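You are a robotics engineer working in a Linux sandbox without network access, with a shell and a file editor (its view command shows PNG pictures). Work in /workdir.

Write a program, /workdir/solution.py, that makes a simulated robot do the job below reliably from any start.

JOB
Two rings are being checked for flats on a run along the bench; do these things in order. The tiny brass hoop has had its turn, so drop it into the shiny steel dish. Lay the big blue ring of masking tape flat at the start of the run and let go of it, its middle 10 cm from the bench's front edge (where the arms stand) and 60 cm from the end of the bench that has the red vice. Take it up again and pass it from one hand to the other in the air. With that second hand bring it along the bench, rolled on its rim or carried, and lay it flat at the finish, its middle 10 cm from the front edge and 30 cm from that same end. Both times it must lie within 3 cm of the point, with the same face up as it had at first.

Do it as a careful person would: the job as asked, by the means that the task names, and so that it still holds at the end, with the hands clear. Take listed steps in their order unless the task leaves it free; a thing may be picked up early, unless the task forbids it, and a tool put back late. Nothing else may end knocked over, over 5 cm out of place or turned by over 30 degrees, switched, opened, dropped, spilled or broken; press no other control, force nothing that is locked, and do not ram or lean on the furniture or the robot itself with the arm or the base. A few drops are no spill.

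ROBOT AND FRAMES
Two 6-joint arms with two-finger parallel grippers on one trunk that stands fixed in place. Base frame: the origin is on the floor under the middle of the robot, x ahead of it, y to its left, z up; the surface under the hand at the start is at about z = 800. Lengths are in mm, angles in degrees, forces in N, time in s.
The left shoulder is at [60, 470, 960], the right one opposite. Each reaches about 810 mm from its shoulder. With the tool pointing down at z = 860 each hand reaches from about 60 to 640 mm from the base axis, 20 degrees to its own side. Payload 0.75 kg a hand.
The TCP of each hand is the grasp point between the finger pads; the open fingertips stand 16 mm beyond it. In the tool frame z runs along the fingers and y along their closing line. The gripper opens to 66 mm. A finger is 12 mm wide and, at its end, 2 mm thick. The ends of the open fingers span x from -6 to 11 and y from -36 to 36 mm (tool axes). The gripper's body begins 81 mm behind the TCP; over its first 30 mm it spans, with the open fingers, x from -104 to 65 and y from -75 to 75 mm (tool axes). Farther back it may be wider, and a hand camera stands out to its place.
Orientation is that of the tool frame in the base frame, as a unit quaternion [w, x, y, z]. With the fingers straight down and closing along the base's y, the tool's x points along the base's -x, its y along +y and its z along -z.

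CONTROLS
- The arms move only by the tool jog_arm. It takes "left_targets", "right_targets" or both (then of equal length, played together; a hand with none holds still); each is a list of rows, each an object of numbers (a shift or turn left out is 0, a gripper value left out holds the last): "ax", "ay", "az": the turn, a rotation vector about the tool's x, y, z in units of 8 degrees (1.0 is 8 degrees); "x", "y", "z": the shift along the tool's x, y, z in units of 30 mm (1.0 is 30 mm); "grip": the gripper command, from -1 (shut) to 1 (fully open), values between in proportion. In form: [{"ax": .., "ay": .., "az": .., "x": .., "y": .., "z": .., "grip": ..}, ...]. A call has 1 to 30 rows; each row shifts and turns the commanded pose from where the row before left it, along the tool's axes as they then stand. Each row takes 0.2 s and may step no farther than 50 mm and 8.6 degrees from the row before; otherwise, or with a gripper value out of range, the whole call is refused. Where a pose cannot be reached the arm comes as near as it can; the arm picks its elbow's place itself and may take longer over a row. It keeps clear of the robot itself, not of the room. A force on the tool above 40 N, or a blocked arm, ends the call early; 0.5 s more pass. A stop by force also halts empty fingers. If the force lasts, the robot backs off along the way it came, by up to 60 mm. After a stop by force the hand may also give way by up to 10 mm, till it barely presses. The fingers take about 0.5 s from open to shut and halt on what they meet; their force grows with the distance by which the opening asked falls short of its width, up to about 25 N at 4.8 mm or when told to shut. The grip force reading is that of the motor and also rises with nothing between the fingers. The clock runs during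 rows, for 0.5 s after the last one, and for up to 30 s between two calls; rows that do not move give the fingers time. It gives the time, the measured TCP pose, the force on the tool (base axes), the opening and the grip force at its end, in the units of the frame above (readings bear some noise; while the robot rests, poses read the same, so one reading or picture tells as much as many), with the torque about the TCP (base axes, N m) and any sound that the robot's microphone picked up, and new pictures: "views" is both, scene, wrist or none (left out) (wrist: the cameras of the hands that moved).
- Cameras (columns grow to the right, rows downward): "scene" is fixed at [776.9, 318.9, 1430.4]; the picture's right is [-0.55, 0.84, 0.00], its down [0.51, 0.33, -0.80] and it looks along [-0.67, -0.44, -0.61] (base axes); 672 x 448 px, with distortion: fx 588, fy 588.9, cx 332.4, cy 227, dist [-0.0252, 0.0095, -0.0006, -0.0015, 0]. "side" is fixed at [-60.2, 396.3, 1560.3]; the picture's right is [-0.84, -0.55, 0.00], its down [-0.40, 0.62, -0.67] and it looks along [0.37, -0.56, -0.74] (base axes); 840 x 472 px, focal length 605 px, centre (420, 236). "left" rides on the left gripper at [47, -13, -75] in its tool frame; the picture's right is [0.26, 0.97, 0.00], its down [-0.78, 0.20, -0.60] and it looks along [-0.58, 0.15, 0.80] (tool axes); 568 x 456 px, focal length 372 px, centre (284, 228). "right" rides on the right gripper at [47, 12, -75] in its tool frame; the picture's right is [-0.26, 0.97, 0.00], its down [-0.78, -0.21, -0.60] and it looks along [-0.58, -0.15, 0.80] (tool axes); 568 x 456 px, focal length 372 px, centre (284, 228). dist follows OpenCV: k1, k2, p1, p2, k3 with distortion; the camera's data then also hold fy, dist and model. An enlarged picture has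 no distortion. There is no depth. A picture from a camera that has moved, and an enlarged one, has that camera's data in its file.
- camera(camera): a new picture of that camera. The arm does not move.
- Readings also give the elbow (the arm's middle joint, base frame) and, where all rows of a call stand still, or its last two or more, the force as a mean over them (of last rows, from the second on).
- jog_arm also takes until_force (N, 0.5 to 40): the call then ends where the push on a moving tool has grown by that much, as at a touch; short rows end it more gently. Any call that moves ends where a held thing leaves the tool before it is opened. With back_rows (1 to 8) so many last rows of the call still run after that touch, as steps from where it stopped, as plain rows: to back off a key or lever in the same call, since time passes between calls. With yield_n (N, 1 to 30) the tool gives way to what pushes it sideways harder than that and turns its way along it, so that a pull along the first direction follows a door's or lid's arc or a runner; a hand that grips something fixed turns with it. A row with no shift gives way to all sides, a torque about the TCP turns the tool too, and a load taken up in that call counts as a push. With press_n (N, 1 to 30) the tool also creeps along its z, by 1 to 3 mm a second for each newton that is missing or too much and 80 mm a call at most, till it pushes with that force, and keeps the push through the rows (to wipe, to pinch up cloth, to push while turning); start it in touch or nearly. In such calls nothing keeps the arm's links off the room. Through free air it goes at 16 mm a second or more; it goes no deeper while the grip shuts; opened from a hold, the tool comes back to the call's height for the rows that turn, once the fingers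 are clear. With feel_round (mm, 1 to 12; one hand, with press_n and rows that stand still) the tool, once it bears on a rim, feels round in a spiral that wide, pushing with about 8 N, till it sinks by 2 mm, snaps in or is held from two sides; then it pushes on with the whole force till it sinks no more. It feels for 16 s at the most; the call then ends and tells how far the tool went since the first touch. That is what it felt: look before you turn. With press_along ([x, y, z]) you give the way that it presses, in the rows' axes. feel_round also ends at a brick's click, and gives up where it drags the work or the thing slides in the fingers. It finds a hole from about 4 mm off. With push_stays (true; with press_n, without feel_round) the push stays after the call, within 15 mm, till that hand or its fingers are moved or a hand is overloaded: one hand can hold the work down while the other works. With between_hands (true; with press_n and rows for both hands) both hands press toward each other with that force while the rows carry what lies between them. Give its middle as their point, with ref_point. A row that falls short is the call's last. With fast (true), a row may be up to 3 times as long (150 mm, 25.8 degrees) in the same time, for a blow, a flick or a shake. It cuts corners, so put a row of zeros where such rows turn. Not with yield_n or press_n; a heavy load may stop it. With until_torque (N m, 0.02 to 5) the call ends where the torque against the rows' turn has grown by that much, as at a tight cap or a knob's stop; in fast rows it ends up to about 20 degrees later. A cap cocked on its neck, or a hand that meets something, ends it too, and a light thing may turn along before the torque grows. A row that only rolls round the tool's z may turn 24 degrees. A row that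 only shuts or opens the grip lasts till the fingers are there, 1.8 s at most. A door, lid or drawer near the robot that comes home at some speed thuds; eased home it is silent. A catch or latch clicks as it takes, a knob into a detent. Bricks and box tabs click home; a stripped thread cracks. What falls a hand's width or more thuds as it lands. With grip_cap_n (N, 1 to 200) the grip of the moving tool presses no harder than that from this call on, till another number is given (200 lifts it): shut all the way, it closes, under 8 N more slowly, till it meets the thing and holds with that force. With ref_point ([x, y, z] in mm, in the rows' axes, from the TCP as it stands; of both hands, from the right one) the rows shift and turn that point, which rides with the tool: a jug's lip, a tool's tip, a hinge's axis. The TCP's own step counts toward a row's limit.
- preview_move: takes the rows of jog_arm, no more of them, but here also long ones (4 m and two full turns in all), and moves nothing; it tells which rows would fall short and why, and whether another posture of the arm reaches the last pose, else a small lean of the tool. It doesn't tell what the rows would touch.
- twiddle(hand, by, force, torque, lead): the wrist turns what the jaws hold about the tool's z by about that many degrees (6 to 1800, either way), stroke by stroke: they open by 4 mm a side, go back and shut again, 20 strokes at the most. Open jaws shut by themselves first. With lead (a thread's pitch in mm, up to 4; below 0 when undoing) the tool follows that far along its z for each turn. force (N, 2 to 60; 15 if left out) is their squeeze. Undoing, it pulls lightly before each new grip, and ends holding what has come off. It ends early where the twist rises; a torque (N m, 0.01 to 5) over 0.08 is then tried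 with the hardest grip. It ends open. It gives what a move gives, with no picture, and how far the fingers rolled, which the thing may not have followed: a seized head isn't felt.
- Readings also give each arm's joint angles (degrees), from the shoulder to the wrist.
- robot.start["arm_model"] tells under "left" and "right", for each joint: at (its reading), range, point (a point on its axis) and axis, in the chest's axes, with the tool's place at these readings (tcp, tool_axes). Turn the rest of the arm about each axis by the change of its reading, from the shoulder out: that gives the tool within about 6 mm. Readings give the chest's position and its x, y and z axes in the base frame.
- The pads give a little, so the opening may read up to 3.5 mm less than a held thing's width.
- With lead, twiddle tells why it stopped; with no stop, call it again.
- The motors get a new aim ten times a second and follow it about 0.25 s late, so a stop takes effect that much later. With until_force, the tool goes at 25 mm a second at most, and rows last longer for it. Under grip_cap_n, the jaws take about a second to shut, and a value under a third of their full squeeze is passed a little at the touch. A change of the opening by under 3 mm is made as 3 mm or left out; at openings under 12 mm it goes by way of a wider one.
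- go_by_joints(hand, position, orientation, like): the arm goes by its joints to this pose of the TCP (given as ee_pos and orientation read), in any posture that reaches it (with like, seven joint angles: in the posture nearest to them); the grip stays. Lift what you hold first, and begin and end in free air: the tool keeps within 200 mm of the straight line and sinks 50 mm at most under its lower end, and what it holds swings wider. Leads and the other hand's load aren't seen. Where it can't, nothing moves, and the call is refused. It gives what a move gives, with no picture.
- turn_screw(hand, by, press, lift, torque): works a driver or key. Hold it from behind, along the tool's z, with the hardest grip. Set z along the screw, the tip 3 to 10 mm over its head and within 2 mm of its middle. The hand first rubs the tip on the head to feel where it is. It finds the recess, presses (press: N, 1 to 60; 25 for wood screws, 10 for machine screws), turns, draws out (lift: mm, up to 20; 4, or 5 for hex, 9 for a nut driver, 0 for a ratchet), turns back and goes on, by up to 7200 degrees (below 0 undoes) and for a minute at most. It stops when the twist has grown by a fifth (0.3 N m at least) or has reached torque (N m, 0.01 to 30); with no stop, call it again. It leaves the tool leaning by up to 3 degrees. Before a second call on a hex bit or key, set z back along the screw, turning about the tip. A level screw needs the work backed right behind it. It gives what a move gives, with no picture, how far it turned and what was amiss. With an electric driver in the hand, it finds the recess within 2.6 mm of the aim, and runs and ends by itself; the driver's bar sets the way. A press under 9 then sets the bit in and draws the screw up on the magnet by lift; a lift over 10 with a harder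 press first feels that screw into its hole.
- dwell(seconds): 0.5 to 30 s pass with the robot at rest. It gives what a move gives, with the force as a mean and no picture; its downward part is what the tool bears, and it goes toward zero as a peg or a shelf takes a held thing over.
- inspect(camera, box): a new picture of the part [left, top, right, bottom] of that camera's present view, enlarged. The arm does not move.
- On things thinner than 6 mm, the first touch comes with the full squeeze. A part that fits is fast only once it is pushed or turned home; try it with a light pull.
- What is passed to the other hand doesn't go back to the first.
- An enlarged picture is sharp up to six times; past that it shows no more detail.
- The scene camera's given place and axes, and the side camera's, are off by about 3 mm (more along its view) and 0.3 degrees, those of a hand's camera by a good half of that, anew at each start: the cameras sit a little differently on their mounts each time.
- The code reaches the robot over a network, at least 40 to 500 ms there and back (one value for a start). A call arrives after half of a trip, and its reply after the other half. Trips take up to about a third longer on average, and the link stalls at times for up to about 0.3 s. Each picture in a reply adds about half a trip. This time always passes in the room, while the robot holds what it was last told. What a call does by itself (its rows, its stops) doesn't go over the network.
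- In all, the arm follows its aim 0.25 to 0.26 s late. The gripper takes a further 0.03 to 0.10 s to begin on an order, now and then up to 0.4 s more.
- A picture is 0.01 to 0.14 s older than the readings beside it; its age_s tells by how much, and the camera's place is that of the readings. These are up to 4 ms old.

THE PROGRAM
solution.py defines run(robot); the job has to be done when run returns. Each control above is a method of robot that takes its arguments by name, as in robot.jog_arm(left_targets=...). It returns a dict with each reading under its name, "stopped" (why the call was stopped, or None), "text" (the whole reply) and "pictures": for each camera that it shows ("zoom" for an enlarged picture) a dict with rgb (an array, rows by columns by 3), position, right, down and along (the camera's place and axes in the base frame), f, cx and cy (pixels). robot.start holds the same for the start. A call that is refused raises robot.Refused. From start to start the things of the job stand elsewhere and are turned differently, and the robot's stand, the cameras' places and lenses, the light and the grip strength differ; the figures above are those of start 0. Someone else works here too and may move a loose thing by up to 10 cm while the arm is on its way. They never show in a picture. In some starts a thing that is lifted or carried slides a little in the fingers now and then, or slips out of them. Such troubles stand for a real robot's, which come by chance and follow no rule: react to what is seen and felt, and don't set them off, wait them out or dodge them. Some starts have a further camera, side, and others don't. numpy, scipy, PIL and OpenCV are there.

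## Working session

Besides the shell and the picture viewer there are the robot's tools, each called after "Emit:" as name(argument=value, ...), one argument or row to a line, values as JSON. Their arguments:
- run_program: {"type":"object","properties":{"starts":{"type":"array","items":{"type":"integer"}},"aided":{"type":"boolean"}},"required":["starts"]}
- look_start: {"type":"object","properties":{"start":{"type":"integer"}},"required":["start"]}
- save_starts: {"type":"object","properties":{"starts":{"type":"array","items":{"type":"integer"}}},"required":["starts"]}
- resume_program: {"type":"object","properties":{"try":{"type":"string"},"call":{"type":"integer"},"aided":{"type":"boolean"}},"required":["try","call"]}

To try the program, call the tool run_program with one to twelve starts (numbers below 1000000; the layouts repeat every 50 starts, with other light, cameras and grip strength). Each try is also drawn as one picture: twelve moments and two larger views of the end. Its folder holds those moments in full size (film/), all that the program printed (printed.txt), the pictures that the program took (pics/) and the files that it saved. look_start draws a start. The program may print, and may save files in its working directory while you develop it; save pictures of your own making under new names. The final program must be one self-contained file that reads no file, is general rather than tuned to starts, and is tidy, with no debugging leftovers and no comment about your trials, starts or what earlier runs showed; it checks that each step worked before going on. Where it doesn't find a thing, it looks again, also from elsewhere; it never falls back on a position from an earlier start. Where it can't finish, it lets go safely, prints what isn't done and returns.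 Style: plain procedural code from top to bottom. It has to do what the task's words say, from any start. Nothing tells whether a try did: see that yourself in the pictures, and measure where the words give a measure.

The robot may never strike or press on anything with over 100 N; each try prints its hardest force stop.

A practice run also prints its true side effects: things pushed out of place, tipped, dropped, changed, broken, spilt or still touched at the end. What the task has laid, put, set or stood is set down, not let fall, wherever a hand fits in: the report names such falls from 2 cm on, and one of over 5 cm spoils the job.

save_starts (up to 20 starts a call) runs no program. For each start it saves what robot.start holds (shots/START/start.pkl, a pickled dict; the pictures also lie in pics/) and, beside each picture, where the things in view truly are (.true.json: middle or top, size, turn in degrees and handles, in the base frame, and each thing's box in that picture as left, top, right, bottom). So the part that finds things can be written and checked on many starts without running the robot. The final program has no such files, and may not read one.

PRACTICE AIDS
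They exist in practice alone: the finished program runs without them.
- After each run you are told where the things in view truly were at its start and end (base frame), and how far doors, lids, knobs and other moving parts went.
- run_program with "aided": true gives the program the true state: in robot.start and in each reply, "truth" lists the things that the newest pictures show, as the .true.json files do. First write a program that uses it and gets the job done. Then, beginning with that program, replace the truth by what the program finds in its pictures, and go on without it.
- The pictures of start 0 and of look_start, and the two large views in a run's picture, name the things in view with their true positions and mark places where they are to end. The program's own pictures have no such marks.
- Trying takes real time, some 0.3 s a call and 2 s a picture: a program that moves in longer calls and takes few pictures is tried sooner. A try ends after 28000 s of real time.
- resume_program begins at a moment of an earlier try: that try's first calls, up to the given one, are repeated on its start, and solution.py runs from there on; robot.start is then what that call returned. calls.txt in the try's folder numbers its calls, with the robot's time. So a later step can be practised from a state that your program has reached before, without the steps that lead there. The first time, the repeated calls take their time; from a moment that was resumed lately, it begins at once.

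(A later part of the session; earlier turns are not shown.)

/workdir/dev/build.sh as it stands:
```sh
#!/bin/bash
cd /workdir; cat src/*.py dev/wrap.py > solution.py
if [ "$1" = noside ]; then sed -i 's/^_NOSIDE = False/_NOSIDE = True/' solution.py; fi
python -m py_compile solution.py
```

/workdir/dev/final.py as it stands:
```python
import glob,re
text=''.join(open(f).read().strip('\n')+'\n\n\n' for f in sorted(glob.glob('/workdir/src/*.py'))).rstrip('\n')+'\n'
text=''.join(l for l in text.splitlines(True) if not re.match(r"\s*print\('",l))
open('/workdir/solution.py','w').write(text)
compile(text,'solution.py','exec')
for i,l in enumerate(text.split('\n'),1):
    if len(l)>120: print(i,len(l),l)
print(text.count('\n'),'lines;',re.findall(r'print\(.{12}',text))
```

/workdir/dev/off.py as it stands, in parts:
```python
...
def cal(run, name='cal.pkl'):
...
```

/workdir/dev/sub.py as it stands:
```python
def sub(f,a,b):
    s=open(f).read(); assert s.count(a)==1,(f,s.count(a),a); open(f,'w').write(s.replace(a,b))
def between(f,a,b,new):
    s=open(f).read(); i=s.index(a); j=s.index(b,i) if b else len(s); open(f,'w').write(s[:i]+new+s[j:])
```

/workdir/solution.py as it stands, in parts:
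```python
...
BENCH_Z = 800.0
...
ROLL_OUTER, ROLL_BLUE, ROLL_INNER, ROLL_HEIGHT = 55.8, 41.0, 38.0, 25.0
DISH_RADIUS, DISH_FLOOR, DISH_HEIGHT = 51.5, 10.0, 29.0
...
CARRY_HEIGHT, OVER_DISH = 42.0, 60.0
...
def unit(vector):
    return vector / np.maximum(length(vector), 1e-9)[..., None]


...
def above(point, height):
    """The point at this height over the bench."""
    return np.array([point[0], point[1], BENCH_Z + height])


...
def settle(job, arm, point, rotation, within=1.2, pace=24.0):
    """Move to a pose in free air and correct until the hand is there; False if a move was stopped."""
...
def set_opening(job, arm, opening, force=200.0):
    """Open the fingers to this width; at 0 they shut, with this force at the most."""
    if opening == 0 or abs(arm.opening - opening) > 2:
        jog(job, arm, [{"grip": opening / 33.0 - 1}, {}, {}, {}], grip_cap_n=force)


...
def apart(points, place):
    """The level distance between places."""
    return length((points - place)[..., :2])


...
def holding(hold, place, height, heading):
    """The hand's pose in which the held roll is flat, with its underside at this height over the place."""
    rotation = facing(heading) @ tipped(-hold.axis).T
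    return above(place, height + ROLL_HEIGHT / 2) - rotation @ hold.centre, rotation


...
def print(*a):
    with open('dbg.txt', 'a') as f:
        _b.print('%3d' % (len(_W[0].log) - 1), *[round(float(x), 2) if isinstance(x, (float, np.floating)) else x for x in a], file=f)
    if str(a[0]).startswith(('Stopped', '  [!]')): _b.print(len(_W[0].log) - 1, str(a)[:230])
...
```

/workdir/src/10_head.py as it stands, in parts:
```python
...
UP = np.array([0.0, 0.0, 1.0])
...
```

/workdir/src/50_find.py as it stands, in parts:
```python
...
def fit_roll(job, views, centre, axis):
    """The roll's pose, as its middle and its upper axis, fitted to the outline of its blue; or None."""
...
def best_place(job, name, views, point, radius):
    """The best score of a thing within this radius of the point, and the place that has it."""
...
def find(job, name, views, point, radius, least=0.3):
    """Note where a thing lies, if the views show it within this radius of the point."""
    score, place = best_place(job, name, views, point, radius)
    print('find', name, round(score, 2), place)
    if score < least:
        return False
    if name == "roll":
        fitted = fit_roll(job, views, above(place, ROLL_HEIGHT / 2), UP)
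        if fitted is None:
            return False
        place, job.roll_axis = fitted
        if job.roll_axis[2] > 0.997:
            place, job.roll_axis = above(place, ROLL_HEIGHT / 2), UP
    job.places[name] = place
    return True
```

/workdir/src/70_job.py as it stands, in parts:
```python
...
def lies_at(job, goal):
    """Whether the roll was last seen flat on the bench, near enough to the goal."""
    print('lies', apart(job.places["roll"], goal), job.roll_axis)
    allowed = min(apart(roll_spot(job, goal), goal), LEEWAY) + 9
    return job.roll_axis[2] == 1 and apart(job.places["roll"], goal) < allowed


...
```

Emit:
run_program(
  starts=[51,54,56,57,58,59,63,64,66,69],
  aided=false,
)

```text
start 51: the program ran to its end; ended at 365 s after 190 calls; force stops 0; side effects: none; picture: runs/014_start51/film.png
truly, at the start (base frame, mm): mast hoop middle [344.0, 91.0, 801.0], turned -170.0 degrees; parts dish top [404.0, -27.0, 810.0], turned 24.0 degrees; masking tape middle [433.0, -192.0, 812.0], turned -74.0 degrees; bench front strip top [370.0, -500.0, 800.0], turned -90.0 degrees; steel parts dish middle [404.0, -27.0, 815.0], turned 24.0 degrees; vice knob middle [546.0, 290.0, 830.0], turned to 0.0 degrees (shut 0.0, open 2160.0); vice jaw middle [613.0, 290.0, 844.0], slid to 0.0 (shut 0.0, open 18.0); pencil middle [675.0, -50.0, 804.0], turned -86.0 degrees
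truly, at the end (base frame, mm): mast hoop middle [400.0, -19.0, 811.0], turned 135.0 degrees; parts dish top [404.0, -27.0, 810.0], turned 24.0 degrees; masking tape middle [342.0, 148.0, 812.0], turned -80.0 degrees; bench front strip top [370.0, -500.0, 800.0], turned -90.0 degrees
truly, parts that move: vice knob turns from 0 (shut) to 2160 (open) degrees: 0 at the start, 0 to 0 on the way, 0 at the end; vice jaw slides from 0 (shut) to 18 (open) mm: 0 at the start, 0 to 0 on the way, 0 at the end; sanding disc turns from 0 (shut) to 360 (open) degrees: 0 at the start, 0 to 0 on the way, 0 at the end
cpu 32 s

start 54: the program ran to its end; ended at 365 s after 193 calls; force stops 0; side effects: none; picture: runs/014_start54/film.png
truly, at the start (base frame, mm): mast hoop middle [270.0, 68.0, 801.0], turned 130.0 degrees; parts dish top [422.0, 0.0, 810.0], turned -107.0 degrees; masking tape middle [440.0, -228.0, 812.0], turned 96.0 degrees; bench front strip top [370.0, -500.0, 800.0], turned -90.0 degrees; steel parts dish middle [422.0, 0.0, 815.0], turned -107.0 degrees; vice knob middle [546.0, 290.0, 830.0], turned to 0.0 degrees (shut 0.0, open 2160.0); vice jaw middle [613.0, 290.0, 844.0], slid to 0.0 (shut 0.0, open 18.0); marker cap middle [605.0, -273.0, 807.0], turned 156.0 degrees; glue tube cap middle [586.0, -329.0, 810.0], turned -141.0 degrees; pin vice middle [571.0, -359.0, 810.0], turned -22.0 degrees; steel rule middle [611.0, -280.0, 803.0], turned 151.0 degrees; pencil middle [675.0, -50.0, 804.0], turned -86.0 degrees; glue tube middle [598.0, -344.0, 807.0], turned -141.0 degrees
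truly, at the end (base frame, mm): mast hoop middle [417.0, 8.0, 811.0], turned 74.0 degrees; parts dish top [422.0, 0.0, 810.0], turned -107.0 degrees; masking tape middle [342.0, 144.0, 812.0], turned 80.0 degrees; bench front strip top [370.0, -500.0, 800.0], turned -90.0 degrees
truly, parts that move: vice knob turns from 0 (shut) to 2160 (open) degrees: 0 at the start, 0 to 0 on the way, 0 at the end; vice jaw slides from 0 (shut) to 18 (open) mm: 0 at the start, 0 to 0 on the way, 0 at the end; sanding disc turns from 0 (shut) to 360 (open) degrees: 0 at the start, 0 to 0 on the way, 0 at the end
cpu 34 s

start 56: the program ran to its end; ended at 348 s after 186 calls; force stops 0; side effects: none; picture: runs/014_start56/film.png
truly, at the start (base frame, mm): mast hoop middle [269.0, -14.0, 801.0], turned -58.0 degrees; parts dish top [393.0, -17.0, 810.0], turned 121.0 degrees; masking tape middle [391.0, -242.0, 812.0], turned 174.0 degrees; bench front strip top [320.0, -500.0, 800.0], turned -90.0 degrees; steel parts dish middle [393.0, -17.0, 815.0], turned 121.0 degrees; vice knob middle [496.0, 290.0, 830.0], turned to 0.0 degrees (shut 0.0, open 2160.0); vice jaw middle [563.0, 290.0, 844.0], slid to 0.0 (shut 0.0, open 18.0); pencil middle [625.0, -50.0, 804.0], turned -86.0 degrees; pin vice middle [521.0, -359.0, 810.0], turned -22.0 degrees; glue tube cap middle [536.0, -329.0, 810.0], turned -141.0 degrees; marker cap middle [555.0, -274.0, 807.0], turned 156.0 degrees; sanding block middle [720.0, 180.0, 815.0], turned -10.0 degrees; steel rule middle [561.0, -280.0, 803.0], turned 151.0 degrees; glue tube middle [548.0, -344.0, 807.0], turned -141.0 degrees; sanding disc middle [750.0, -20.0, 885.0], turned to 0.0 degrees (shut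 0.0, open 360.0)
truly, at the end (base frame, mm): mast hoop middle [394.0, -16.0, 811.0], turned -95.0 degrees; parts dish top [393.0, -17.0, 810.0], turned 121.0 degrees; masking tape middle [292.0, 148.0, 812.0], turned 127.0 degrees; bench front strip top [320.0, -500.0, 800.0], turned -90.0 degrees
truly, parts that move: vice knob turns from 0 (shut) to 2160 (open) degrees: 0 at the start, 0 to 0 on the way, 0 at the end; vice jaw slides from 0 (shut) to 18 (open) mm: 0 at the start, 0 to 0 on the way, 0 at the end; sanding disc turns from 0 (shut) to 360 (open) degrees: 0 at the start, 0 to 0 on the way, 0 at the end
cpu 35 s

start 57: the program ran to its end; ended at 327 s after 179 calls; force stops 0; side effects: none; picture: runs/014_start57/film.png
truly, at the start (base frame, mm): mast hoop middle [334.0, 123.0, 801.0], turned 127.0 degrees; parts dish top [493.0, 96.0, 810.0], turned 150.0 degrees; masking tape middle [450.0, -140.0, 812.0], turned -90.0 degrees; bench front strip top [370.0, -450.0, 800.0], turned -90.0 degrees; steel parts dish middle [493.0, 96.0, 815.0], turned 150.0 degrees; vice knob middle [546.0, 340.0, 830.0], turned to 0.0 degrees (shut 0.0, open 2160.0); vice jaw middle [613.0, 340.0, 844.0], slid to 0.0 (shut 0.0, open 18.0); marker cap middle [605.0, -223.0, 807.0], turned 156.0 degrees; pin vice middle [571.0, -309.0, 810.0], turned -22.0 degrees; glue tube cap middle [586.0, -279.0, 810.0], turned -141.0 degrees; steel rule middle [611.0, -230.0, 803.0], turned 151.0 degrees
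truly, at the end (base frame, mm): mast hoop middle [488.0, 100.0, 811.0], turned 86.0 degrees; parts dish top [493.0, 96.0, 810.0], turned 150.0 degrees; masking tape middle [341.0, 196.0, 812.0], turned -113.0 degrees; bench front strip top [370.0, -450.0, 800.0], turned -90.0 degrees
truly, parts that move: vice knob turns from 0 (shut) to 2160 (open) degrees: 0 at the start, 0 to 0 on the way, 0 at the end; vice jaw slides from 0 (shut) to 18 (open) mm: 0 at the start, 0 to 0 on the way, 0 at the end; sanding disc turns from 0 (shut) to 360 (open) degrees: 0 at the start, 0 to 0 on the way, 0 at the end; sander switch turns from -12 (shut) to 12 (open) degrees: -12 at the start, -12 to -12 on the way, -12 at the end
cpu 35 s

start 58: the program ran to its end; ended at 344 s after 189 calls; force stops 0; side effects: none; picture: runs/014_start58/film.png
truly, at the start (base frame, mm): mast hoop middle [318.0, -78.0, 801.0], turned -123.0 degrees; parts dish top [286.0, 1.0, 810.0], turned 156.0 degrees; masking tape middle [400.0, -190.0, 812.0], turned -90.0 degrees; bench front strip top [320.0, -500.0, 800.0], turned -90.0 degrees; steel parts dish middle [286.0, 1.0, 815.0], turned 156.0 degrees; marker cap middle [555.0, -274.0, 807.0], turned 156.0 degrees; glue tube cap middle [536.0, -329.0, 810.0], turned -141.0 degrees; steel rule middle [561.0, -280.0, 803.0], turned 151.0 degrees; pin vice middle [521.0, -359.0, 810.0], turned -22.0 degrees; vice knob middle [496.0, 290.0, 830.0], turned to 0.0 degrees (shut 0.0, open 2160.0); glue tube middle [548.0, -344.0, 807.0], turned -141.0 degrees; flat marker middle [607.0, -297.0, 807.0], turned 156.0 degrees; lime strip middle [606.0, -318.0, 804.0], turned 151.0 degrees; vice jaw middle [563.0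, 290.0, 844.0], slid to 0.0 (shut 0.0, open 18.0); paper scrap middle [595.0, -352.0, 804.0], its own corners [[570.0, -340.0, 803.0], [574.0, -387.0, 803.0], [634.0, -362.0, 804.0], [614.0, -331.0, 806.0]], 100% lying open; black bottle cap middle [589.0, -375.0, 807.0], turned -90.0 degrees
truly, at the end (base frame, mm): mast hoop middle [287.0, 3.0, 811.0], turned 1.0 degrees; parts dish top [286.0, 1.0, 810.0], turned 156.0 degrees; masking tape middle [292.0, 147.0, 812.0], turned -127.0 degrees; bench front strip top [320.0, -500.0, 800.0], turned -90.0 degrees
truly, parts that move: vice knob turns from 0 (shut) to 2160 (open) degrees: 0 at the start, 0 to 0 on the way, 0 at the end; vice jaw slides from 0 (shut) to 18 (open) mm: 0 at the start, 0 to 0 on the way, 0 at the end; sanding disc turns from 0 (shut) to 360 (open) degrees: 0 at the start, 0 to 0 on the way, 0 at the end; sander switch turns from -12 (shut) to 12 (open) degrees: -12 at the start, -12 to -12 on the way, -12 at the end
cpu 32 s

start 59: the program ran to its end; ended at 349 s after 205 calls; force stops 0; side effects: none; picture: runs/014_start59/film.png
truly, at the start (base frame, mm): mast hoop middle [377.0, -74.0, 801.0], turned -73.0 degrees; parts dish top [528.0, -30.0, 810.0], turned -28.0 degrees; masking tape middle [493.0, -187.0, 812.0], turned 100.0 degrees; bench front strip top [420.0, -500.0, 800.0], turned -90.0 degrees; steel parts dish middle [528.0, -30.0, 815.0], turned -28.0 degrees; pin vice middle [621.0, -359.0, 810.0], turned -22.0 degrees; glue tube cap middle [636.0, -329.0, 810.0], turned -141.0 degrees; marker cap middle [655.0, -273.0, 807.0], turned 156.0 degrees; steel rule middle [661.0, -280.0, 803.0], turned 151.0 degrees; glue tube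 middle [648.0, -344.0, 807.0], turned -141.0 degrees; flat marker middle [707.0, -297.0, 807.0], turned 156.0 degrees; lime strip middle [706.0, -318.0, 804.0], turned 151.0 degrees; paper scrap middle [695.0, -352.0, 804.0], its own corners [[670.0, -340.0, 803.0], [674.0, -387.0, 803.0], [734.0, -362.0, 804.0], [715.0, -331.0, 806.0]], 100% lying open; black bottle cap middle [689.0, -375.0, 807.0], turned -90.0 degrees; nail file middle [682.0, -401.0, 805.0], turned -12.0 degrees; narrow lime strip middle [724.0, -335.0, 804.0], turned 151.0 degrees
truly, at the end (base frame, mm): mast hoop middle [528.0, -33.0, 811.0], turned 14.0 degrees; parts dish top [528.0, -30.0, 810.0], turned -28.0 degrees; masking tape middle [392.0, 148.0, 812.0], turned 80.0 degrees; bench front strip top [420.0, -500.0, 800.0], turned -90.0 degrees
truly, parts that move: vice knob turns from 0 (shut) to 2160 (open) degrees: 0 at the start, 0 to 0 on the way, 0 at the end; vice jaw slides from 0 (shut) to 18 (open) mm: 0 at the start, 0 to 0 on the way, 0 at the end; sanding disc turns from 0 (shut) to 360 (open) degrees: 0 at the start, 0 to 0 on the way, 0 at the end; sander switch turns from -12 (shut) to 12 (open) degrees: -12 at the start, -12 to -12 on the way, -12 at the end
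62 ('  [!]', 'stopped in row 8 (right hand): the held thing left the tool; the commanded pose is now the measured one', ['stopped in row 8 (right hand): the held thing left the tool; the commanded pose is now the measured one'])
80 ('  [!]', 'stopped in row 7 (right hand): the held thing left the tool; the commanded pose is now the measured one', ['stopped in row 7 (right hand): the held thing left the tool; the commanded pose is now the measured one'])
cpu 38 s

start 63: the program ran to its end; ended at 378 s after 205 calls; force stops 0; side effects: none; picture: runs/014_start63/film.png
truly, at the start (base frame, mm): mast hoop middle [295.0, -52.0, 801.0], turned -50.0 degrees; parts dish top [424.0, -47.0, 810.0], turned -163.0 degrees; masking tape middle [437.0, -225.0, 812.0], turned 8.0 degrees; bench front strip top [370.0, -500.0, 800.0], turned -90.0 degrees; steel parts dish middle [424.0, -47.0, 815.0], turned -163.0 degrees; vice knob middle [546.0, 290.0, 830.0], turned to 0.0 degrees (shut 0.0, open 2160.0); vice jaw middle [613.0, 290.0, 844.0], slid to 0.0 (shut 0.0, open 18.0); pin vice middle [571.0, -359.0, 810.0], turned -22.0 degrees; glue tube cap middle [586.0, -329.0, 810.0], turned -141.0 degrees; marker cap middle [605.0, -274.0, 807.0], turned 156.0 degrees; steel rule middle [611.0, -280.0, 803.0], turned 151.0 degrees; glue tube middle [598.0, -344.0, 807.0], turned -141.0 degrees; pencil middle [675.0, -50.0, 804.0], turned -86.0 degrees; flat marker middle [657.0, -297.0, 807.0], turned 156.0 degrees; lime strip middle [656.0, -318.0, 804.0], turned 151.0 degrees; black bottle cap middle [639.0, -375.0, 807.0], turned -90.0 degrees
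truly, at the end (base frame, mm): mast hoop middle [424.0, -46.0, 811.0], turned -4.0 degrees; parts dish top [424.0, -47.0, 810.0], turned -163.0 degrees; masking tape middle [341.0, 149.0, 812.0], turned -32.0 degrees; bench front strip top [370.0, -500.0, 800.0], turned -90.0 degrees
truly, parts that move: vice knob turns from 0 (shut) to 2160 (open) degrees: 0 at the start, 0 to 0 on the way, 0 at the end; vice jaw slides from 0 (shut) to 18 (open) mm: 0 at the start, 0 to 0 on the way, 0 at the end; sanding disc turns from 0 (shut) to 360 (open) degrees: 0 at the start, 0 to 0 on the way, 0 at the end
cpu 35 s

start 64: the program ran to its end; ended at 310 s after 199 calls; force stops 0; side effects: none; picture: runs/014_start64/film.png
truly, at the start (base frame, mm): mast hoop middle [356.0, -235.0, 801.0], turned 72.0 degrees; parts dish top [447.0, -85.0, 810.0], turned -130.0 degrees; masking tape middle [483.0, -307.0, 812.0], turned -87.0 degrees; bench front strip top [420.0, -550.0, 800.0], turned -90.0 degrees; steel parts dish middle [447.0, -85.0, 815.0], turned -130.0 degrees; vice knob middle [596.0, 240.0, 830.0], turned to 0.0 degrees (shut 0.0, open 2160.0); pin vice middle [621.0, -409.0, 810.0], turned -22.0 degrees; glue tube cap middle [636.0, -379.0, 810.0], turned -141.0 degrees; marker cap middle [655.0, -323.0, 807.0], turned 156.0 degrees; glue tube middle [648.0, -394.0, 807.0], turned -141.0 degrees; steel rule middle [661.0, -330.0, 803.0], turned 151.0 degrees; vice jaw middle [663.0, 240.0, 844.0], slid to 0.0 (shut 0.0, open 18.0); black bottle cap middle [689.0, -425.0, 807.0], turned -90.0 degrees; nail file middle [682.0, -451.0, 805.0], turned -12.0 degrees; paper scrap middle [695.0, -402.0, 804.0], its own corners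 [[670.0, -390.0, 803.0], [674.0, -437.0, 803.0], [734.0, -412.0, 804.0], [715.0, -381.0, 806.0]], 100% lying open; lime strip middle [706.0, -368.0, 804.0], turned 151.0 degrees
truly, at the end (base frame, mm): mast hoop middle [448.0, -84.0, 811.0], turned 118.0 degrees; parts dish top [447.0, -85.0, 810.0], turned -130.0 degrees; masking tape middle [390.0, 96.0, 812.0], turned -93.0 degrees; bench front strip top [420.0, -550.0, 800.0], turned -90.0 degrees
truly, parts that move: vice knob turns from 0 (shut) to 2160 (open) degrees: 0 at the start, 0 to 0 on the way, 0 at the end; vice jaw slides from 0 (shut) to 18 (open) mm: 0 at the start, 0 to 0 on the way, 0 at the end; sanding disc turns from 0 (shut) to 360 (open) degrees: 0 at the start, 0 to 0 on the way, 0 at the end
cpu 37 s

start 66: the program ran to its end; ended at 376 s after 199 calls; force stops 0; side effects: none; picture: runs/014_start66/film.png
truly, at the start (base frame, mm): mast hoop middle [358.0, -140.0, 801.0], turned 48.0 degrees; parts dish top [413.0, 73.0, 810.0], turned -99.0 degrees; masking tape middle [500.0, -140.0, 812.0], turned -90.0 degrees; bench front strip top [420.0, -450.0, 800.0], turned -90.0 degrees; steel parts dish middle [413.0, 73.0, 815.0], turned -99.0 degrees; vice knob middle [596.0, 340.0, 830.0], turned to 0.0 degrees (shut 0.0, open 2160.0); pin vice middle [621.0, -309.0, 810.0], turned -22.0 degrees; glue tube cap middle [636.0, -279.0, 810.0], turned -141.0 degrees; marker cap middle [655.0, -223.0, 807.0], turned 156.0 degrees; vice jaw middle [663.0, 340.0, 844.0], slid to 0.0 (shut 0.0, open 18.0)
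truly, at the end (base frame, mm): mast hoop middle [410.0, 69.0, 811.0], turned 122.0 degrees; parts dish top [413.0, 73.0, 810.0], turned -99.0 degrees; masking tape middle [392.0, 198.0, 812.0], turned -104.0 degrees; bench front strip top [420.0, -450.0, 800.0], turned -90.0 degrees
truly, parts that move: vice knob turns from 0 (shut) to 2160 (open) degrees: 0 at the start, 0 to 0 on the way, 0 at the end; vice jaw slides from 0 (shut) to 18 (open) mm: 0 at the start, 0 to 0 on the way, 0 at the end; sanding disc turns from 0 (shut) to 360 (open) degrees: 0 at the start, 0 to 0 on the way, 0 at the end
cpu 36 s

start 69: the program ran to its end; ended at 428 s after 246 calls; force stops 0; side effects: none; picture: runs/014_start69/film.png
truly, at the start (base frame, mm): mast hoop middle [319.0, -166.0, 801.0], turned 73.0 degrees; parts dish top [333.0, -61.0, 810.0], turned 4.0 degrees; masking tape middle [450.0, -190.0, 812.0], turned -90.0 degrees; bench front strip top [370.0, -500.0, 800.0], turned -90.0 degrees; steel parts dish middle [333.0, -61.0, 815.0], turned 4.0 degrees; pin vice middle [571.0, -359.0, 810.0], turned -22.0 degrees; marker cap middle [605.0, -274.0, 807.0], turned 156.0 degrees; glue tube cap middle [586.0, -329.0, 810.0], turned -141.0 degrees; steel rule middle [611.0, -280.0, 803.0], turned 151.0 degrees; vice knob middle [546.0, 290.0, 830.0], turned to 0.0 degrees (shut 0.0, open 2160.0); glue tube middle [598.0, -344.0, 807.0], turned -141.0 degrees
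truly, at the end (base frame, mm): mast hoop middle [339.0, -36.0, 811.0], turned 139.0 degrees; parts dish top [339.0, -40.0, 810.0], turned 12.0 degrees; masking tape middle [343.0, 148.0, 812.0], turned -99.0 degrees; bench front strip top [370.0, -500.0, 800.0], turned -90.0 degrees
truly, parts that move: vice knob turns from 0 (shut) to 2160 (open) degrees: 0 at the start, 0 to 0 on the way, 0 at the end; vice jaw slides from 0 (shut) to 18 (open) mm: 0 at the start, 0 to 0 on the way, 0 at the end
cpu 39 s
```

```bash
cd /workdir; python - <<'E'
exec(open('dev/sub.py').read())
between('src/30_views.py','def colours_at','def flatten','')
E
cat > dev/brief.py <<'E'
import sys,re,glob
for r in sys.argv[1:]:
    L=open(r+'/dbg.txt').read().split('\n'); g=lambda k:[l.split(None,1)[1][len(k):].strip() for l in L if l.strip() and l.split(None,1)[1].startswith(k)]
    print(r.split('/')[-1],'vice',g('vice')[0].split()[0],'pinch',len(g('pinch')),'open',g('opening'),'eased',len(g('eased')),'takes',len(g('take ')),'lay',[re.sub(r'\s+',' ',x.split('800')[0][1:]).strip() for x in g('lay')],'lies',[x.split()[0] for x in g('lies')],'high',len(g('way high')),'meet',len(g('meet')),'down z',[x.strip('[]').split()[-1] for x in g('down')],'nofit',sum('None' in x for x in g('held')))
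E
python dev/brief.py runs/014_*; sed -n '1,200p' runs/014_start59/dbg.txt | awk '$1>=50 && $1<=110' | cut -c1-90
```

```text
014_start51 vice 5364.0 pinch 1 open ['12.0'] eased 0 takes 2 lay ['338.9 -148.5', '339.5 151.5'] lies ['1.04', '2.09', '2.16'] high 0 meet 1 down z ['-0.5', '0.5'] nofit 0
014_start54 vice 3177.0 pinch 1 open ['12.1'] eased 0 takes 2 lay ['344.6 -149.6', '343.9 150.4'] lies ['0.6', '4.78', '4.56'] high 0 meet 1 down z ['0.7', '0.4'] nofit 0
014_start56 vice 8964.0 pinch 1 open ['12.2'] eased 0 takes 3 lay ['289.1 -148.7', '290.1 151.3'] lies ['1.67', '0.81', '0.82'] high 0 meet 1 down z ['-0.6', '0.1'] nofit 0
014_start57 vice 5886.0 pinch 1 open ['12.2'] eased 0 takes 2 lay ['337.6 -101.', '337.7 199.'] lies ['0.98', '1.61', '1.67'] high 0 meet 1 down z ['-0.5', '0.3'] nofit 0
014_start58 vice 7677.0 pinch 1 open ['11.9'] eased 0 takes 2 lay ['289.8 -150.', '290.9 150.'] lies ['1.58', '1.73', '1.81'] high 0 meet 1 down z ['-0.3', '0.2'] nofit 0
014_start59 vice 11898.0 pinch 1 open ['11.9'] eased 0 takes 3 lay ['393.4 -151.1', '394.4 148.9'] lies ['1.32', '1.23', '1.55'] high 0 meet 1 down z ['-0.4', '-0.2'] nofit 0
014_start63 vice 9594.0 pinch 2 open ['12.2'] eased 0 takes 2 lay ['340.2 -150.8', '339.9 149.2'] lies ['0.32', '0.79', '0.57'] high 0 meet 1 down z ['-0.6', '0.1'] nofit 0
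014_start64 vice 8469.0 pinch 1 open ['11.9'] eased 0 takes 2 lay ['390.4 -204.6', '390. 95.4'] lies ['1.43', '1.62', '1.68'] high 2 meet 1 down z ['0.1', '-0.'] nofit 0
014_start66 vice 12213.0 pinch 1 open ['11.8'] eased 0 takes 3 lay ['390.2 -99.', '390.4 201.'] lies ['0.31', '1.95', '2.08'] high 1 meet 1 down z ['-0.3', '0.2'] nofit 0
014_start69 vice 12357.0 pinch 1 open ['12.2'] eased 0 takes 2 lay ['342.1 -152.3', '343.2 149.6'] lies ['3.21', '2.03', '2.25'] high 1 meet 1 down z ['-0.6', '0.2'] nofit 0
 50 find hoop 0.52 [379.9 -73.8 800. ]
 51 touch [ 0.3  0.1 -1.5]
 52 opening 11.9
 61 find dish 0.88 [530.6 -30.1 800. ]
 62   [!] stopped in row 8 (right hand): the held thing left the tool; the commanded pose 
 68 find dish 1.52 [531.7 -30.1 800. ]
 68 find hoop in dish 1.06 [531.1 -34.6 800. ]
 68 Done: dropping the hoop into the dish.
 68 take right 45 0 -1 0.03
 73 find roll 11.36 [ 496.2 -187.3  800. ]
 78 find roll 7.51 [ 496.3 -187.4  800. ]
 80   [!] stopped in row 7 (right hand): the held thing left the tool; the commanded pose 
 83 find roll 10.7 [ 490.3 -183.9  800. ]
 83 take right 45 0 -1 0.02
 88 find roll 11.12 [ 490.6 -183.9  800. ]
 93 find roll 7.57 [ 490.5 -184.   800. ]
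 99 held 15.5 (array([ 3. ,  1. , -0.2]), array([ 0.3,  0.2, -0. ]))
102 find dish 0.89 [531.8 -29.  800. ]
102 lay [ 393.4 -151.1  800. ] 45.26 0.0
102 way [ 491.2 -184.2  857.3] [ 393.4 -151.1  800. ] 8
106 held 15.5 (array([ 0. , -0.1,  0.1]), array([-0.1, -0.1, -0. ]))
109 find dish 1.17 [530.9 -30.  800. ]
```

```bash
cd /workdir && cat > dev/inject2.py <<'E'

# ---- injected: the roll falls while over the dish
_way = way_to; _n = [0]
def way_to(job, place, heading):
    way = _way(job, place, heading)
    here, dish = job.places["roll"], job.places["dish"]
    if _n[0] == 0 and job.held.arm is job.second and apart(here, place) > 100:
        _n[0] = 1
        d = 75 if dish[0] < 360 else 45 if dish[1] > 0 else 15
        stop = dish + d * unit(above(here, 0) - dish)
        arm = job.held.arm
        settle(job, arm, *holding(job.held, here, OVER_DISH, heading), 5.0)
        settle(job, arm, *holding(job.held, stop, OVER_DISH, heading), 5.0)
        print('INJECT drop', d, stop)
        set_opening(job, arm, 40.0)
        settle(job, arm, *holding(job.held, stop, OVER_DISH + 25, heading), 5.0)
        set_opening(job, arm, 0.0)
        return [(stop, OVER_DISH + 25)]
    return way
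E
dev/build.sh; cat dev/inject2.py >> solution.py
```

```text
(no output)
```

Emit:
run_program(
  starts=[69,66,64],
  aided=true,
)

```text
start 69: the program ran to its end; ended at 433 s after 265 calls; force stops 0; side effects: none; picture: runs/015_start69/film.png
truly, at the start (base frame, mm): mast hoop middle [319.0, -166.0, 801.0], turned 73.0 degrees; parts dish top [333.0, -61.0, 810.0], turned 4.0 degrees; masking tape middle [450.0, -190.0, 812.0], turned -90.0 degrees; bench front strip top [370.0, -500.0, 800.0], turned -90.0 degrees; steel parts dish middle [333.0, -61.0, 815.0], turned 4.0 degrees; pin vice middle [571.0, -359.0, 810.0], turned -22.0 degrees; marker cap middle [605.0, -274.0, 807.0], turned 156.0 degrees; glue tube cap middle [586.0, -329.0, 810.0], turned -141.0 degrees; steel rule middle [611.0, -280.0, 803.0], turned 151.0 degrees; vice knob middle [546.0, 290.0, 830.0], turned to 0.0 degrees (shut 0.0, open 2160.0); glue tube middle [598.0, -344.0, 807.0], turned -141.0 degrees
truly, at the end (base frame, mm): mast hoop middle [338.0, -38.0, 811.0], turned 133.0 degrees; parts dish top [339.0, -38.0, 810.0], turned 7.0 degrees; masking tape middle [341.0, 148.0, 812.0], turned -112.0 degrees; bench front strip top [370.0, -500.0, 800.0], turned -90.0 degrees
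truly, parts that move: vice knob turns from 0 (shut) to 2160 (open) degrees: 0 at the start, 0 to 0 on the way, 0 at the end; vice jaw slides from 0 (shut) to 18 (open) mm: 0 at the start, 0 to 0 on the way, 0 at the end
cpu 42 s

start 66: the program ran to its end; ended at 423 s after 229 calls; force stops 0; side effects: none; picture: runs/015_start66/film.png
truly, at the start (base frame, mm): mast hoop middle [358.0, -140.0, 801.0], turned 48.0 degrees; parts dish top [413.0, 73.0, 810.0], turned -99.0 degrees; masking tape middle [500.0, -140.0, 812.0], turned -90.0 degrees; bench front strip top [420.0, -450.0, 800.0], turned -90.0 degrees; steel parts dish middle [413.0, 73.0, 815.0], turned -99.0 degrees; vice knob middle [596.0, 340.0, 830.0], turned to 0.0 degrees (shut 0.0, open 2160.0); pin vice middle [621.0, -309.0, 810.0], turned -22.0 degrees; glue tube cap middle [636.0, -279.0, 810.0], turned -141.0 degrees; marker cap middle [655.0, -223.0, 807.0], turned 156.0 degrees; vice jaw middle [663.0, 340.0, 844.0], slid to 0.0 (shut 0.0, open 18.0)
truly, at the end (base frame, mm): mast hoop middle [408.0, 68.0, 811.0], turned 107.0 degrees; parts dish top [412.0, 73.0, 810.0], turned -97.0 degrees; masking tape middle [392.0, 199.0, 812.0], turned -165.0 degrees; bench front strip top [420.0, -450.0, 800.0], turned -90.0 degrees
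truly, parts that move: vice knob turns from 0 (shut) to 2160 (open) degrees: 0 at the start, 0 to 0 on the way, 0 at the end; vice jaw slides from 0 (shut) to 18 (open) mm: 0 at the start, 0 to 0 on the way, 0 at the end; sanding disc turns from 0 (shut) to 360 (open) degrees: 0 at the start, 0 to 0 on the way, 0 at the end
cpu 39 s

start 64: the program ran to its end; ended at 303 s after 184 calls; force stops 0; side effects: masking tape doesn't lie flat; picture: runs/015_start64/film.png
truly, at the start (base frame, mm): mast hoop middle [356.0, -235.0, 801.0], turned 72.0 degrees; parts dish top [447.0, -85.0, 810.0], turned -130.0 degrees; masking tape middle [483.0, -307.0, 812.0], turned -87.0 degrees; bench front strip top [420.0, -550.0, 800.0], turned -90.0 degrees; steel parts dish middle [447.0, -85.0, 815.0], turned -130.0 degrees; vice knob middle [596.0, 240.0, 830.0], turned to 0.0 degrees (shut 0.0, open 2160.0); pin vice middle [621.0, -409.0, 810.0], turned -22.0 degrees; glue tube cap middle [636.0, -379.0, 810.0], turned -141.0 degrees; marker cap middle [655.0, -323.0, 807.0], turned 156.0 degrees; glue tube middle [648.0, -394.0, 807.0], turned -141.0 degrees; steel rule middle [661.0, -330.0, 803.0], turned 151.0 degrees; vice jaw middle [663.0, 240.0, 844.0], slid to 0.0 (shut 0.0, open 18.0); black bottle cap middle [689.0, -425.0, 807.0], turned -90.0 degrees; nail file middle [682.0, -451.0, 805.0], turned -12.0 degrees; paper scrap middle [695.0, -402.0, 804.0], its own corners [[670.0, -390.0, 803.0], [674.0, -437.0, 803.0], [734.0, -412.0, 804.0], [715.0, -381.0, 806.0]], 100% lying open; lime strip middle [706.0, -368.0, 804.0], turned 151.0 degrees
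truly, at the end (base frame, mm): mast hoop middle [448.0, -84.0, 811.0], turned 119.0 degrees; parts dish top [447.0, -85.0, 810.0], turned -129.0 degrees; masking tape middle [491.0, -141.0, 832.0], turned -98.0 degrees; bench front strip top [420.0, -550.0, 800.0], turned -90.0 degrees
truly, parts that move: vice knob turns from 0 (shut) to 2160 (open) degrees: 0 at the start, 0 to 0 on the way, 0 at the end; vice jaw slides from 0 (shut) to 18 (open) mm: 0 at the start, 0 to 0 on the way, 0 at the end; sanding disc turns from 0 (shut) to 360 (open) degrees: 0 at the start, 0 to 0 on the way, 0 at the end
181 ('Stopped because the roll lies where the left hand cannot take it. Not done: laying the roll at the finish; the last check.',)
cpu 42 s
```

```bash
cd /workdir; for s in 64 66 69; do echo == $s; sed -n '/INJECT/,$p' runs/015_start$s/dbg.txt | head -12 | cut -c1-130; done
```

```text
== 64
153 INJECT drop 15 [435.7 -97.9 800. ]
162 find roll 3.78 [413.1 -97.8 800. ]
162 take left 90 35 -1 2.68
167 find roll 3.71 [413.5 -97.9 800. ]
177 find roll 0.27 [451.5 -59.8 800. ]
181 find roll 3.22 [ 495.5 -143.3  800. ]
181 Stopped because the roll lies where the left hand cannot take it. Not done: laying the roll at the finish; the last check.
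== 66
164 INJECT drop 45 [406.8  32.3 800. ]
171 find roll 3.33 [406.7   7.7 800. ]
171 take left -45 -35 1 1.8
176 find roll 4.06 [404.6   7.6 800. ]
181 find roll 3.61 [405.3   8.3 800. ]
187 held 18.3 (array([ 0.7, -0.3, -1.6]), array([ 0.3, -0.4, -0.2]))
190 find dish 0.57 [411.5  74.5 800. ]
190 lay [390.7 200.9 800. ] -105.15 0.4
190 way high [411.1  10.3 854.4] [390.7 200.9 800. ]
194 held 18.1 (array([-1.9, -0.5,  0.3]), array([-1.1, -4.4,  0.7]))
198 held 18.1 (array([-0.5,  0.1, -0. ]), array([-0.4,  0.1,  0.2]))
203 held 18.1 (array([ 0.1, -0.2,  0. ]), array([ 0.2,  0. , -0.1]))
== 69
194 INJECT drop 75 [ 344.  -111.6  800. ]
201 find roll 3.47 [ 350.1 -134.7  800. ]
201 take left 90 35 -1 8.05
208 find roll 3.23 [ 350.5 -134.3  800. ]
218 find roll 3.11 [ 345.2 -132.8  800. ]
226 held 18.0 (array([-3.9,  1.7, -0.6]), array([0.9, 0.3, 0.6]))
229 find dish 0.48 [339.9 -36.  800. ]
229 lay [343.2 150.  800. ] 75.12 0.1
229 way high [ 351.7 -132.2  854.9] [343.2 150.  800. ]
233 held 18.0 (array([ 0.4,  0. , -0.1]), array([-0.2, -0.1, -0.1]))
238 held 17.3 (array([ 2. , -0.8, -1.1]), array([1.3, 3.2, 1. ]))
242 held 17.3 (array([0.2, 0.3, 0.4]), array([0., 0., 0.]))
```

View /workdir/runs/015_start64/film.png

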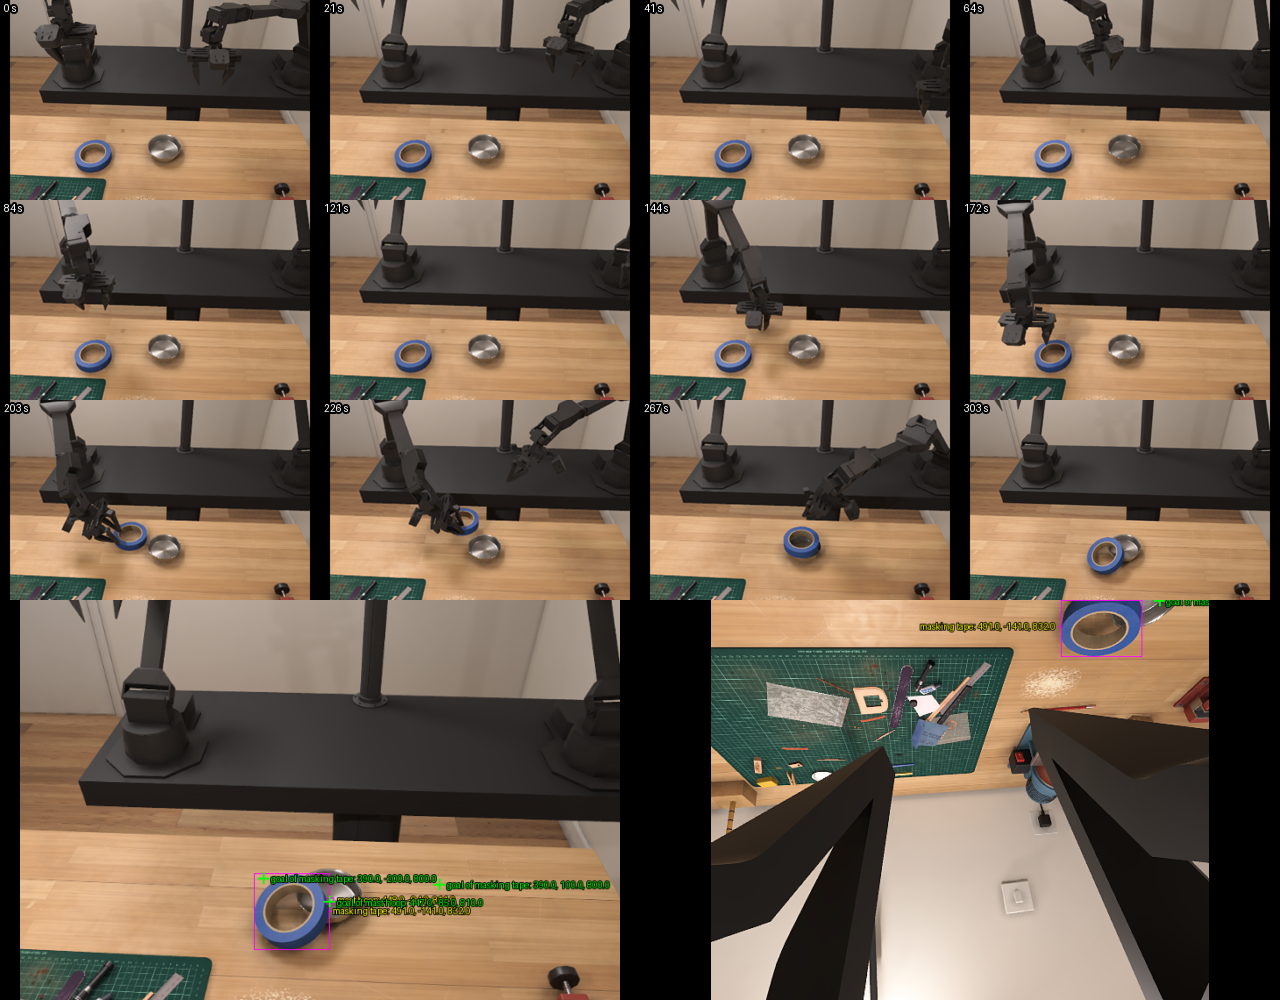

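```bash
cd /workdir && cat > dev/ontop.py <<'E'
exec(open('/workdir/dev/off.py').read())
np.set_printoptions(precision=2)
for run,calls in (('015_start64',(162,167,177,181)),('015_start66',(171,176)),('015_start69',(201,208))):
    job,V,T=cal('/workdir/runs/'+run); job.corner=np.array([200.,450,800]); job.inward=np.array([1.,0,0]); job.places={}
    for c in calls:
        views=[]
        for v in sorted([v for v in V if v.call<=c],key=lambda v:-v.call):
            if v.call!=c-len(views): break
            views.append(v)
        t=[np.array(x['centre']) for v in views for x in (v.truth or []) if x['name']=='masking tape']
        ok=find(job,'roll',views,above(t[0],0),120)
        print('   ',run,c,[v.camera for v in views],'true',t[0],'fit',ok and (job.places['roll'],job.roll_axis))
        for z in (12.5,27,41):
            print('        from z',z,fit_roll(job,views,above(best_place(job,'roll',views,above(t[0],0),120)[1],z),UP))
E
python dev/ontop.py 2>&1 | grep -v '^find' | cut -c1-200
```

```text
    015_start64 162 ['left', 'side', 'scene'] true [440. -95. 842.] fit (array([440.48, -96.9 , 812.5 ]), array([0., 0., 1.]))
        from z 12.5 (array([440.48, -96.9 , 841.57]), array([ 0., -0.,  1.]))
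        from z 27 (array([440.49, -96.91, 841.59]), array([ 0., -0.,  1.]))
        from z 41 (array([440.49, -96.91, 841.59]), array([ 0., -0.,  1.]))
    015_start64 167 ['left', 'side', 'scene'] true [441. -96. 842.] fit (array([441.43, -97.22, 812.5 ]), array([0., 0., 1.]))
        from z 12.5 (array([441.43, -97.22, 841.63]), array([ 0.  , -0.01,  1.  ]))
        from z 27 (array([441.45, -97.23, 841.64]), array([ 0.  , -0.01,  1.  ]))
        from z 41 (array([441.45, -97.23, 841.65]), array([ 0.  , -0.01,  1.  ]))
    015_start64 177 ['left', 'side', 'scene'] true [ 491. -141.  832.] fit (array([ 490.98, -142.21,  831.54]), array([ 0.22, -0.28,  0.93]))
        from z 12.5 (array([ 490.98, -142.21,  831.54]), array([ 0.22, -0.28,  0.93]))
        from z 27 (array([ 490.98, -142.21,  831.55]), array([ 0.22, -0.28,  0.93]))
        from z 41 (array([ 490.98, -142.21,  831.55]), array([ 0.22, -0.28,  0.93]))
    015_start64 181 ['left', 'side', 'scene'] true [ 491. -141.  832.] fit (array([ 491.07, -142.3 ,  831.57]), array([ 0.22, -0.29,  0.93]))
        from z 12.5 (array([ 491.07, -142.3 ,  831.57]), array([ 0.22, -0.29,  0.93]))
        from z 27 (array([ 491.07, -142.3 ,  831.57]), array([ 0.22, -0.29,  0.93]))
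        from z 41 (array([ 491.07, -142.3 ,  831.57]), array([ 0.22, -0.29,  0.93]))
    015_start66 171 ['left', 'side', 'scene'] true [411.   9. 833.] fit (array([411.59,  11.13, 832.95]), array([-0.  , -0.39,  0.92]))
        from z 12.5 (array([411.59,  11.13, 832.95]), array([-0.  , -0.39,  0.92]))
        from z 27 (array([411.59,  11.13, 832.96]), array([-0.  , -0.39,  0.92]))
        from z 41 (array([411.59,  11.13, 832.96]), array([-0.  , -0.39,  0.92]))
    015_start66 176 ['left', 'side', 'scene'] true [411.   9. 833.] fit (array([411.63,  11.25, 833.05]), array([-0.  , -0.39,  0.92]))
        from z 12.5 (array([411.63,  11.25, 833.05]), array([-0.  , -0.39,  0.92]))
        from z 27 (array([411.63,  11.25, 833.05]), array([-0.  , -0.39,  0.92]))
        from z 41 (array([411.63,  11.25, 833.05]), array([-0.  , -0.39,  0.92]))
    015_start69 201 ['left', 'side', 'scene'] true [ 349. -133.  828.] fit (array([ 350.82, -132.6 ,  828.73]), array([ 0.04, -0.28,  0.96]))
        from z 12.5 (array([ 350.82, -132.6 ,  828.73]), array([ 0.04, -0.28,  0.96]))
        from z 27 (array([ 350.82, -132.6 ,  828.73]), array([ 0.04, -0.28,  0.96]))
        from z 41 (array([ 350.82, -132.6 ,  828.73]), array([ 0.04, -0.28,  0.96]))
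    015_start69 208 ['left', 'side', 'scene'] true [ 349. -133.  828.] fit (array([ 351.01, -131.87,  828.65]), array([ 0.04, -0.3 ,  0.95]))
        from z 12.5 (array([ 351.01, -131.87,  828.65]), array([ 0.04, -0.3 ,  0.95]))
        from z 27 (array([ 351.01, -131.87,  828.65]), array([ 0.04, -0.3 ,  0.95]))
        from z 41 (array([ 351.01, -131.87,  828.65]), array([ 0.04, -0.3 ,  0.95]))
```

```bash
cd /workdir && python - <<'E'
exec(open('dev/sub.py').read())
sub('src/50_find.py','''        if job.roll_axis[2] > 0.997:
''','''        if job.roll_axis[2] > 0.997 and place[2] < BENCH_Z + (ROLL_HEIGHT + DISH_HEIGHT) / 2:
''')
sub('src/70_job.py','''    return job.roll_axis[2] == 1 and apart''','''    return job.roll_axis is UP and apart''')
E
dev/build.sh noside; cat dev/inject2.py >> solution.py
```

```text
(no output)
```

Emit:
run_program(
  starts=[64],
  aided=true,
)

```text
start 64: the program ran to its end; ended at 337 s after 201 calls; force stops 0; side effects: none; picture: runs/016_start64/film.png
truly, at the start (base frame, mm): mast hoop middle [356.0, -235.0, 801.0], turned 72.0 degrees; parts dish top [447.0, -85.0, 810.0], turned -130.0 degrees; masking tape middle [483.0, -307.0, 812.0], turned -87.0 degrees; bench front strip top [420.0, -550.0, 800.0], turned -90.0 degrees; steel parts dish middle [447.0, -85.0, 815.0], turned -130.0 degrees; vice knob middle [596.0, 240.0, 830.0], turned to 0.0 degrees (shut 0.0, open 2160.0); pin vice middle [621.0, -409.0, 810.0], turned -22.0 degrees; glue tube cap middle [636.0, -379.0, 810.0], turned -141.0 degrees; marker cap middle [655.0, -323.0, 807.0], turned 156.0 degrees; glue tube middle [648.0, -394.0, 807.0], turned -141.0 degrees; steel rule middle [661.0, -330.0, 803.0], turned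 151.0 degrees; vice jaw middle [663.0, 240.0, 844.0], slid to 0.0 (shut 0.0, open 18.0); black bottle cap middle [689.0, -425.0, 807.0], turned -90.0 degrees; nail file middle [682.0, -451.0, 805.0], turned -12.0 degrees; paper scrap middle [695.0, -402.0, 804.0], its own corners [[670.0, -390.0, 803.0], [674.0, -437.0, 803.0], [734.0, -412.0, 804.0], [715.0, -381.0, 806.0]], 100% lying open; lime strip middle [706.0, -368.0, 804.0], turned 151.0 degrees
truly, at the end (base frame, mm): mast hoop middle [448.0, -87.0, 811.0], turned 123.0 degrees; parts dish top [447.0, -86.0, 810.0], turned -130.0 degrees; masking tape middle [391.0, 96.0, 812.0], turned -96.0 degrees; bench front strip top [420.0, -550.0, 800.0], turned -90.0 degrees
truly, parts that move: vice knob turns from 0 (shut) to 2160 (open) degrees: 0 at the start, 0 to 0 on the way, 0 at the end; vice jaw slides from 0 (shut) to 18 (open) mm: 0 at the start, 0 to 0 on the way, 0 at the end; sanding disc turns from 0 (shut) to 360 (open) degrees: 0 at the start, 0 to 0 on the way, 0 at the end
cpu 22 s
```

```bash
cd /workdir && python dev/final.py && cp solution.py dev/final_v1.py; grep -n -i -E 'truth|pickle|open\(|dbg|trial|start [0-9]' solution.py; ls runs/014_start51/pics | sed -n '1,12p'; ls runs/014_start51/pics | sed 's/^[0-9]*_//' | sort | uniq -c; sed -n '108,116p' runs/014_start51/calls.txt | cut -c1-200; cat runs/014_start51/pics/0{40,41}_*.json | cut -c1-500
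```

```text
1364 lines; ['print(f"Done: {to_', 'print(f"Stopped be']
000_left.json
000_left.png
000_right.json
000_right.png
000_scene.json
000_scene.png
000_side.json
000_side.png
005_zoom.json
005_zoom.png
006_zoom.json
006_zoom.png
      1 left.json
      1 left.png
      1 right.json
      1 right.png
      1 scene.json
      1 scene.png
      1 side.json
      1 side.png
    103 zoom.json
    103 zoom.png
108 240.6 s inspect
109 243.9 s jog_arm
110 245.5 s jog_arm
111 247.2 s jog_arm
112 247.5 s inspect
113 248.1 s inspect
114 248.6 s inspect
115 250.7 s jog_arm
116 252.9 s jog_arm
{"position": [275.1, -46.8, 1024.1], "right": [0.249, 0.9663, -0.0652], "down": [0.901, -0.2064, 0.3815], "along": [0.3552, -0.1538, -0.9221], "f": 372.5, "cx": 284.0, "cy": 228.0, "age_s": 0.038}cat: 'runs/014_start51/pics/041_*.json': No such file or directory
```

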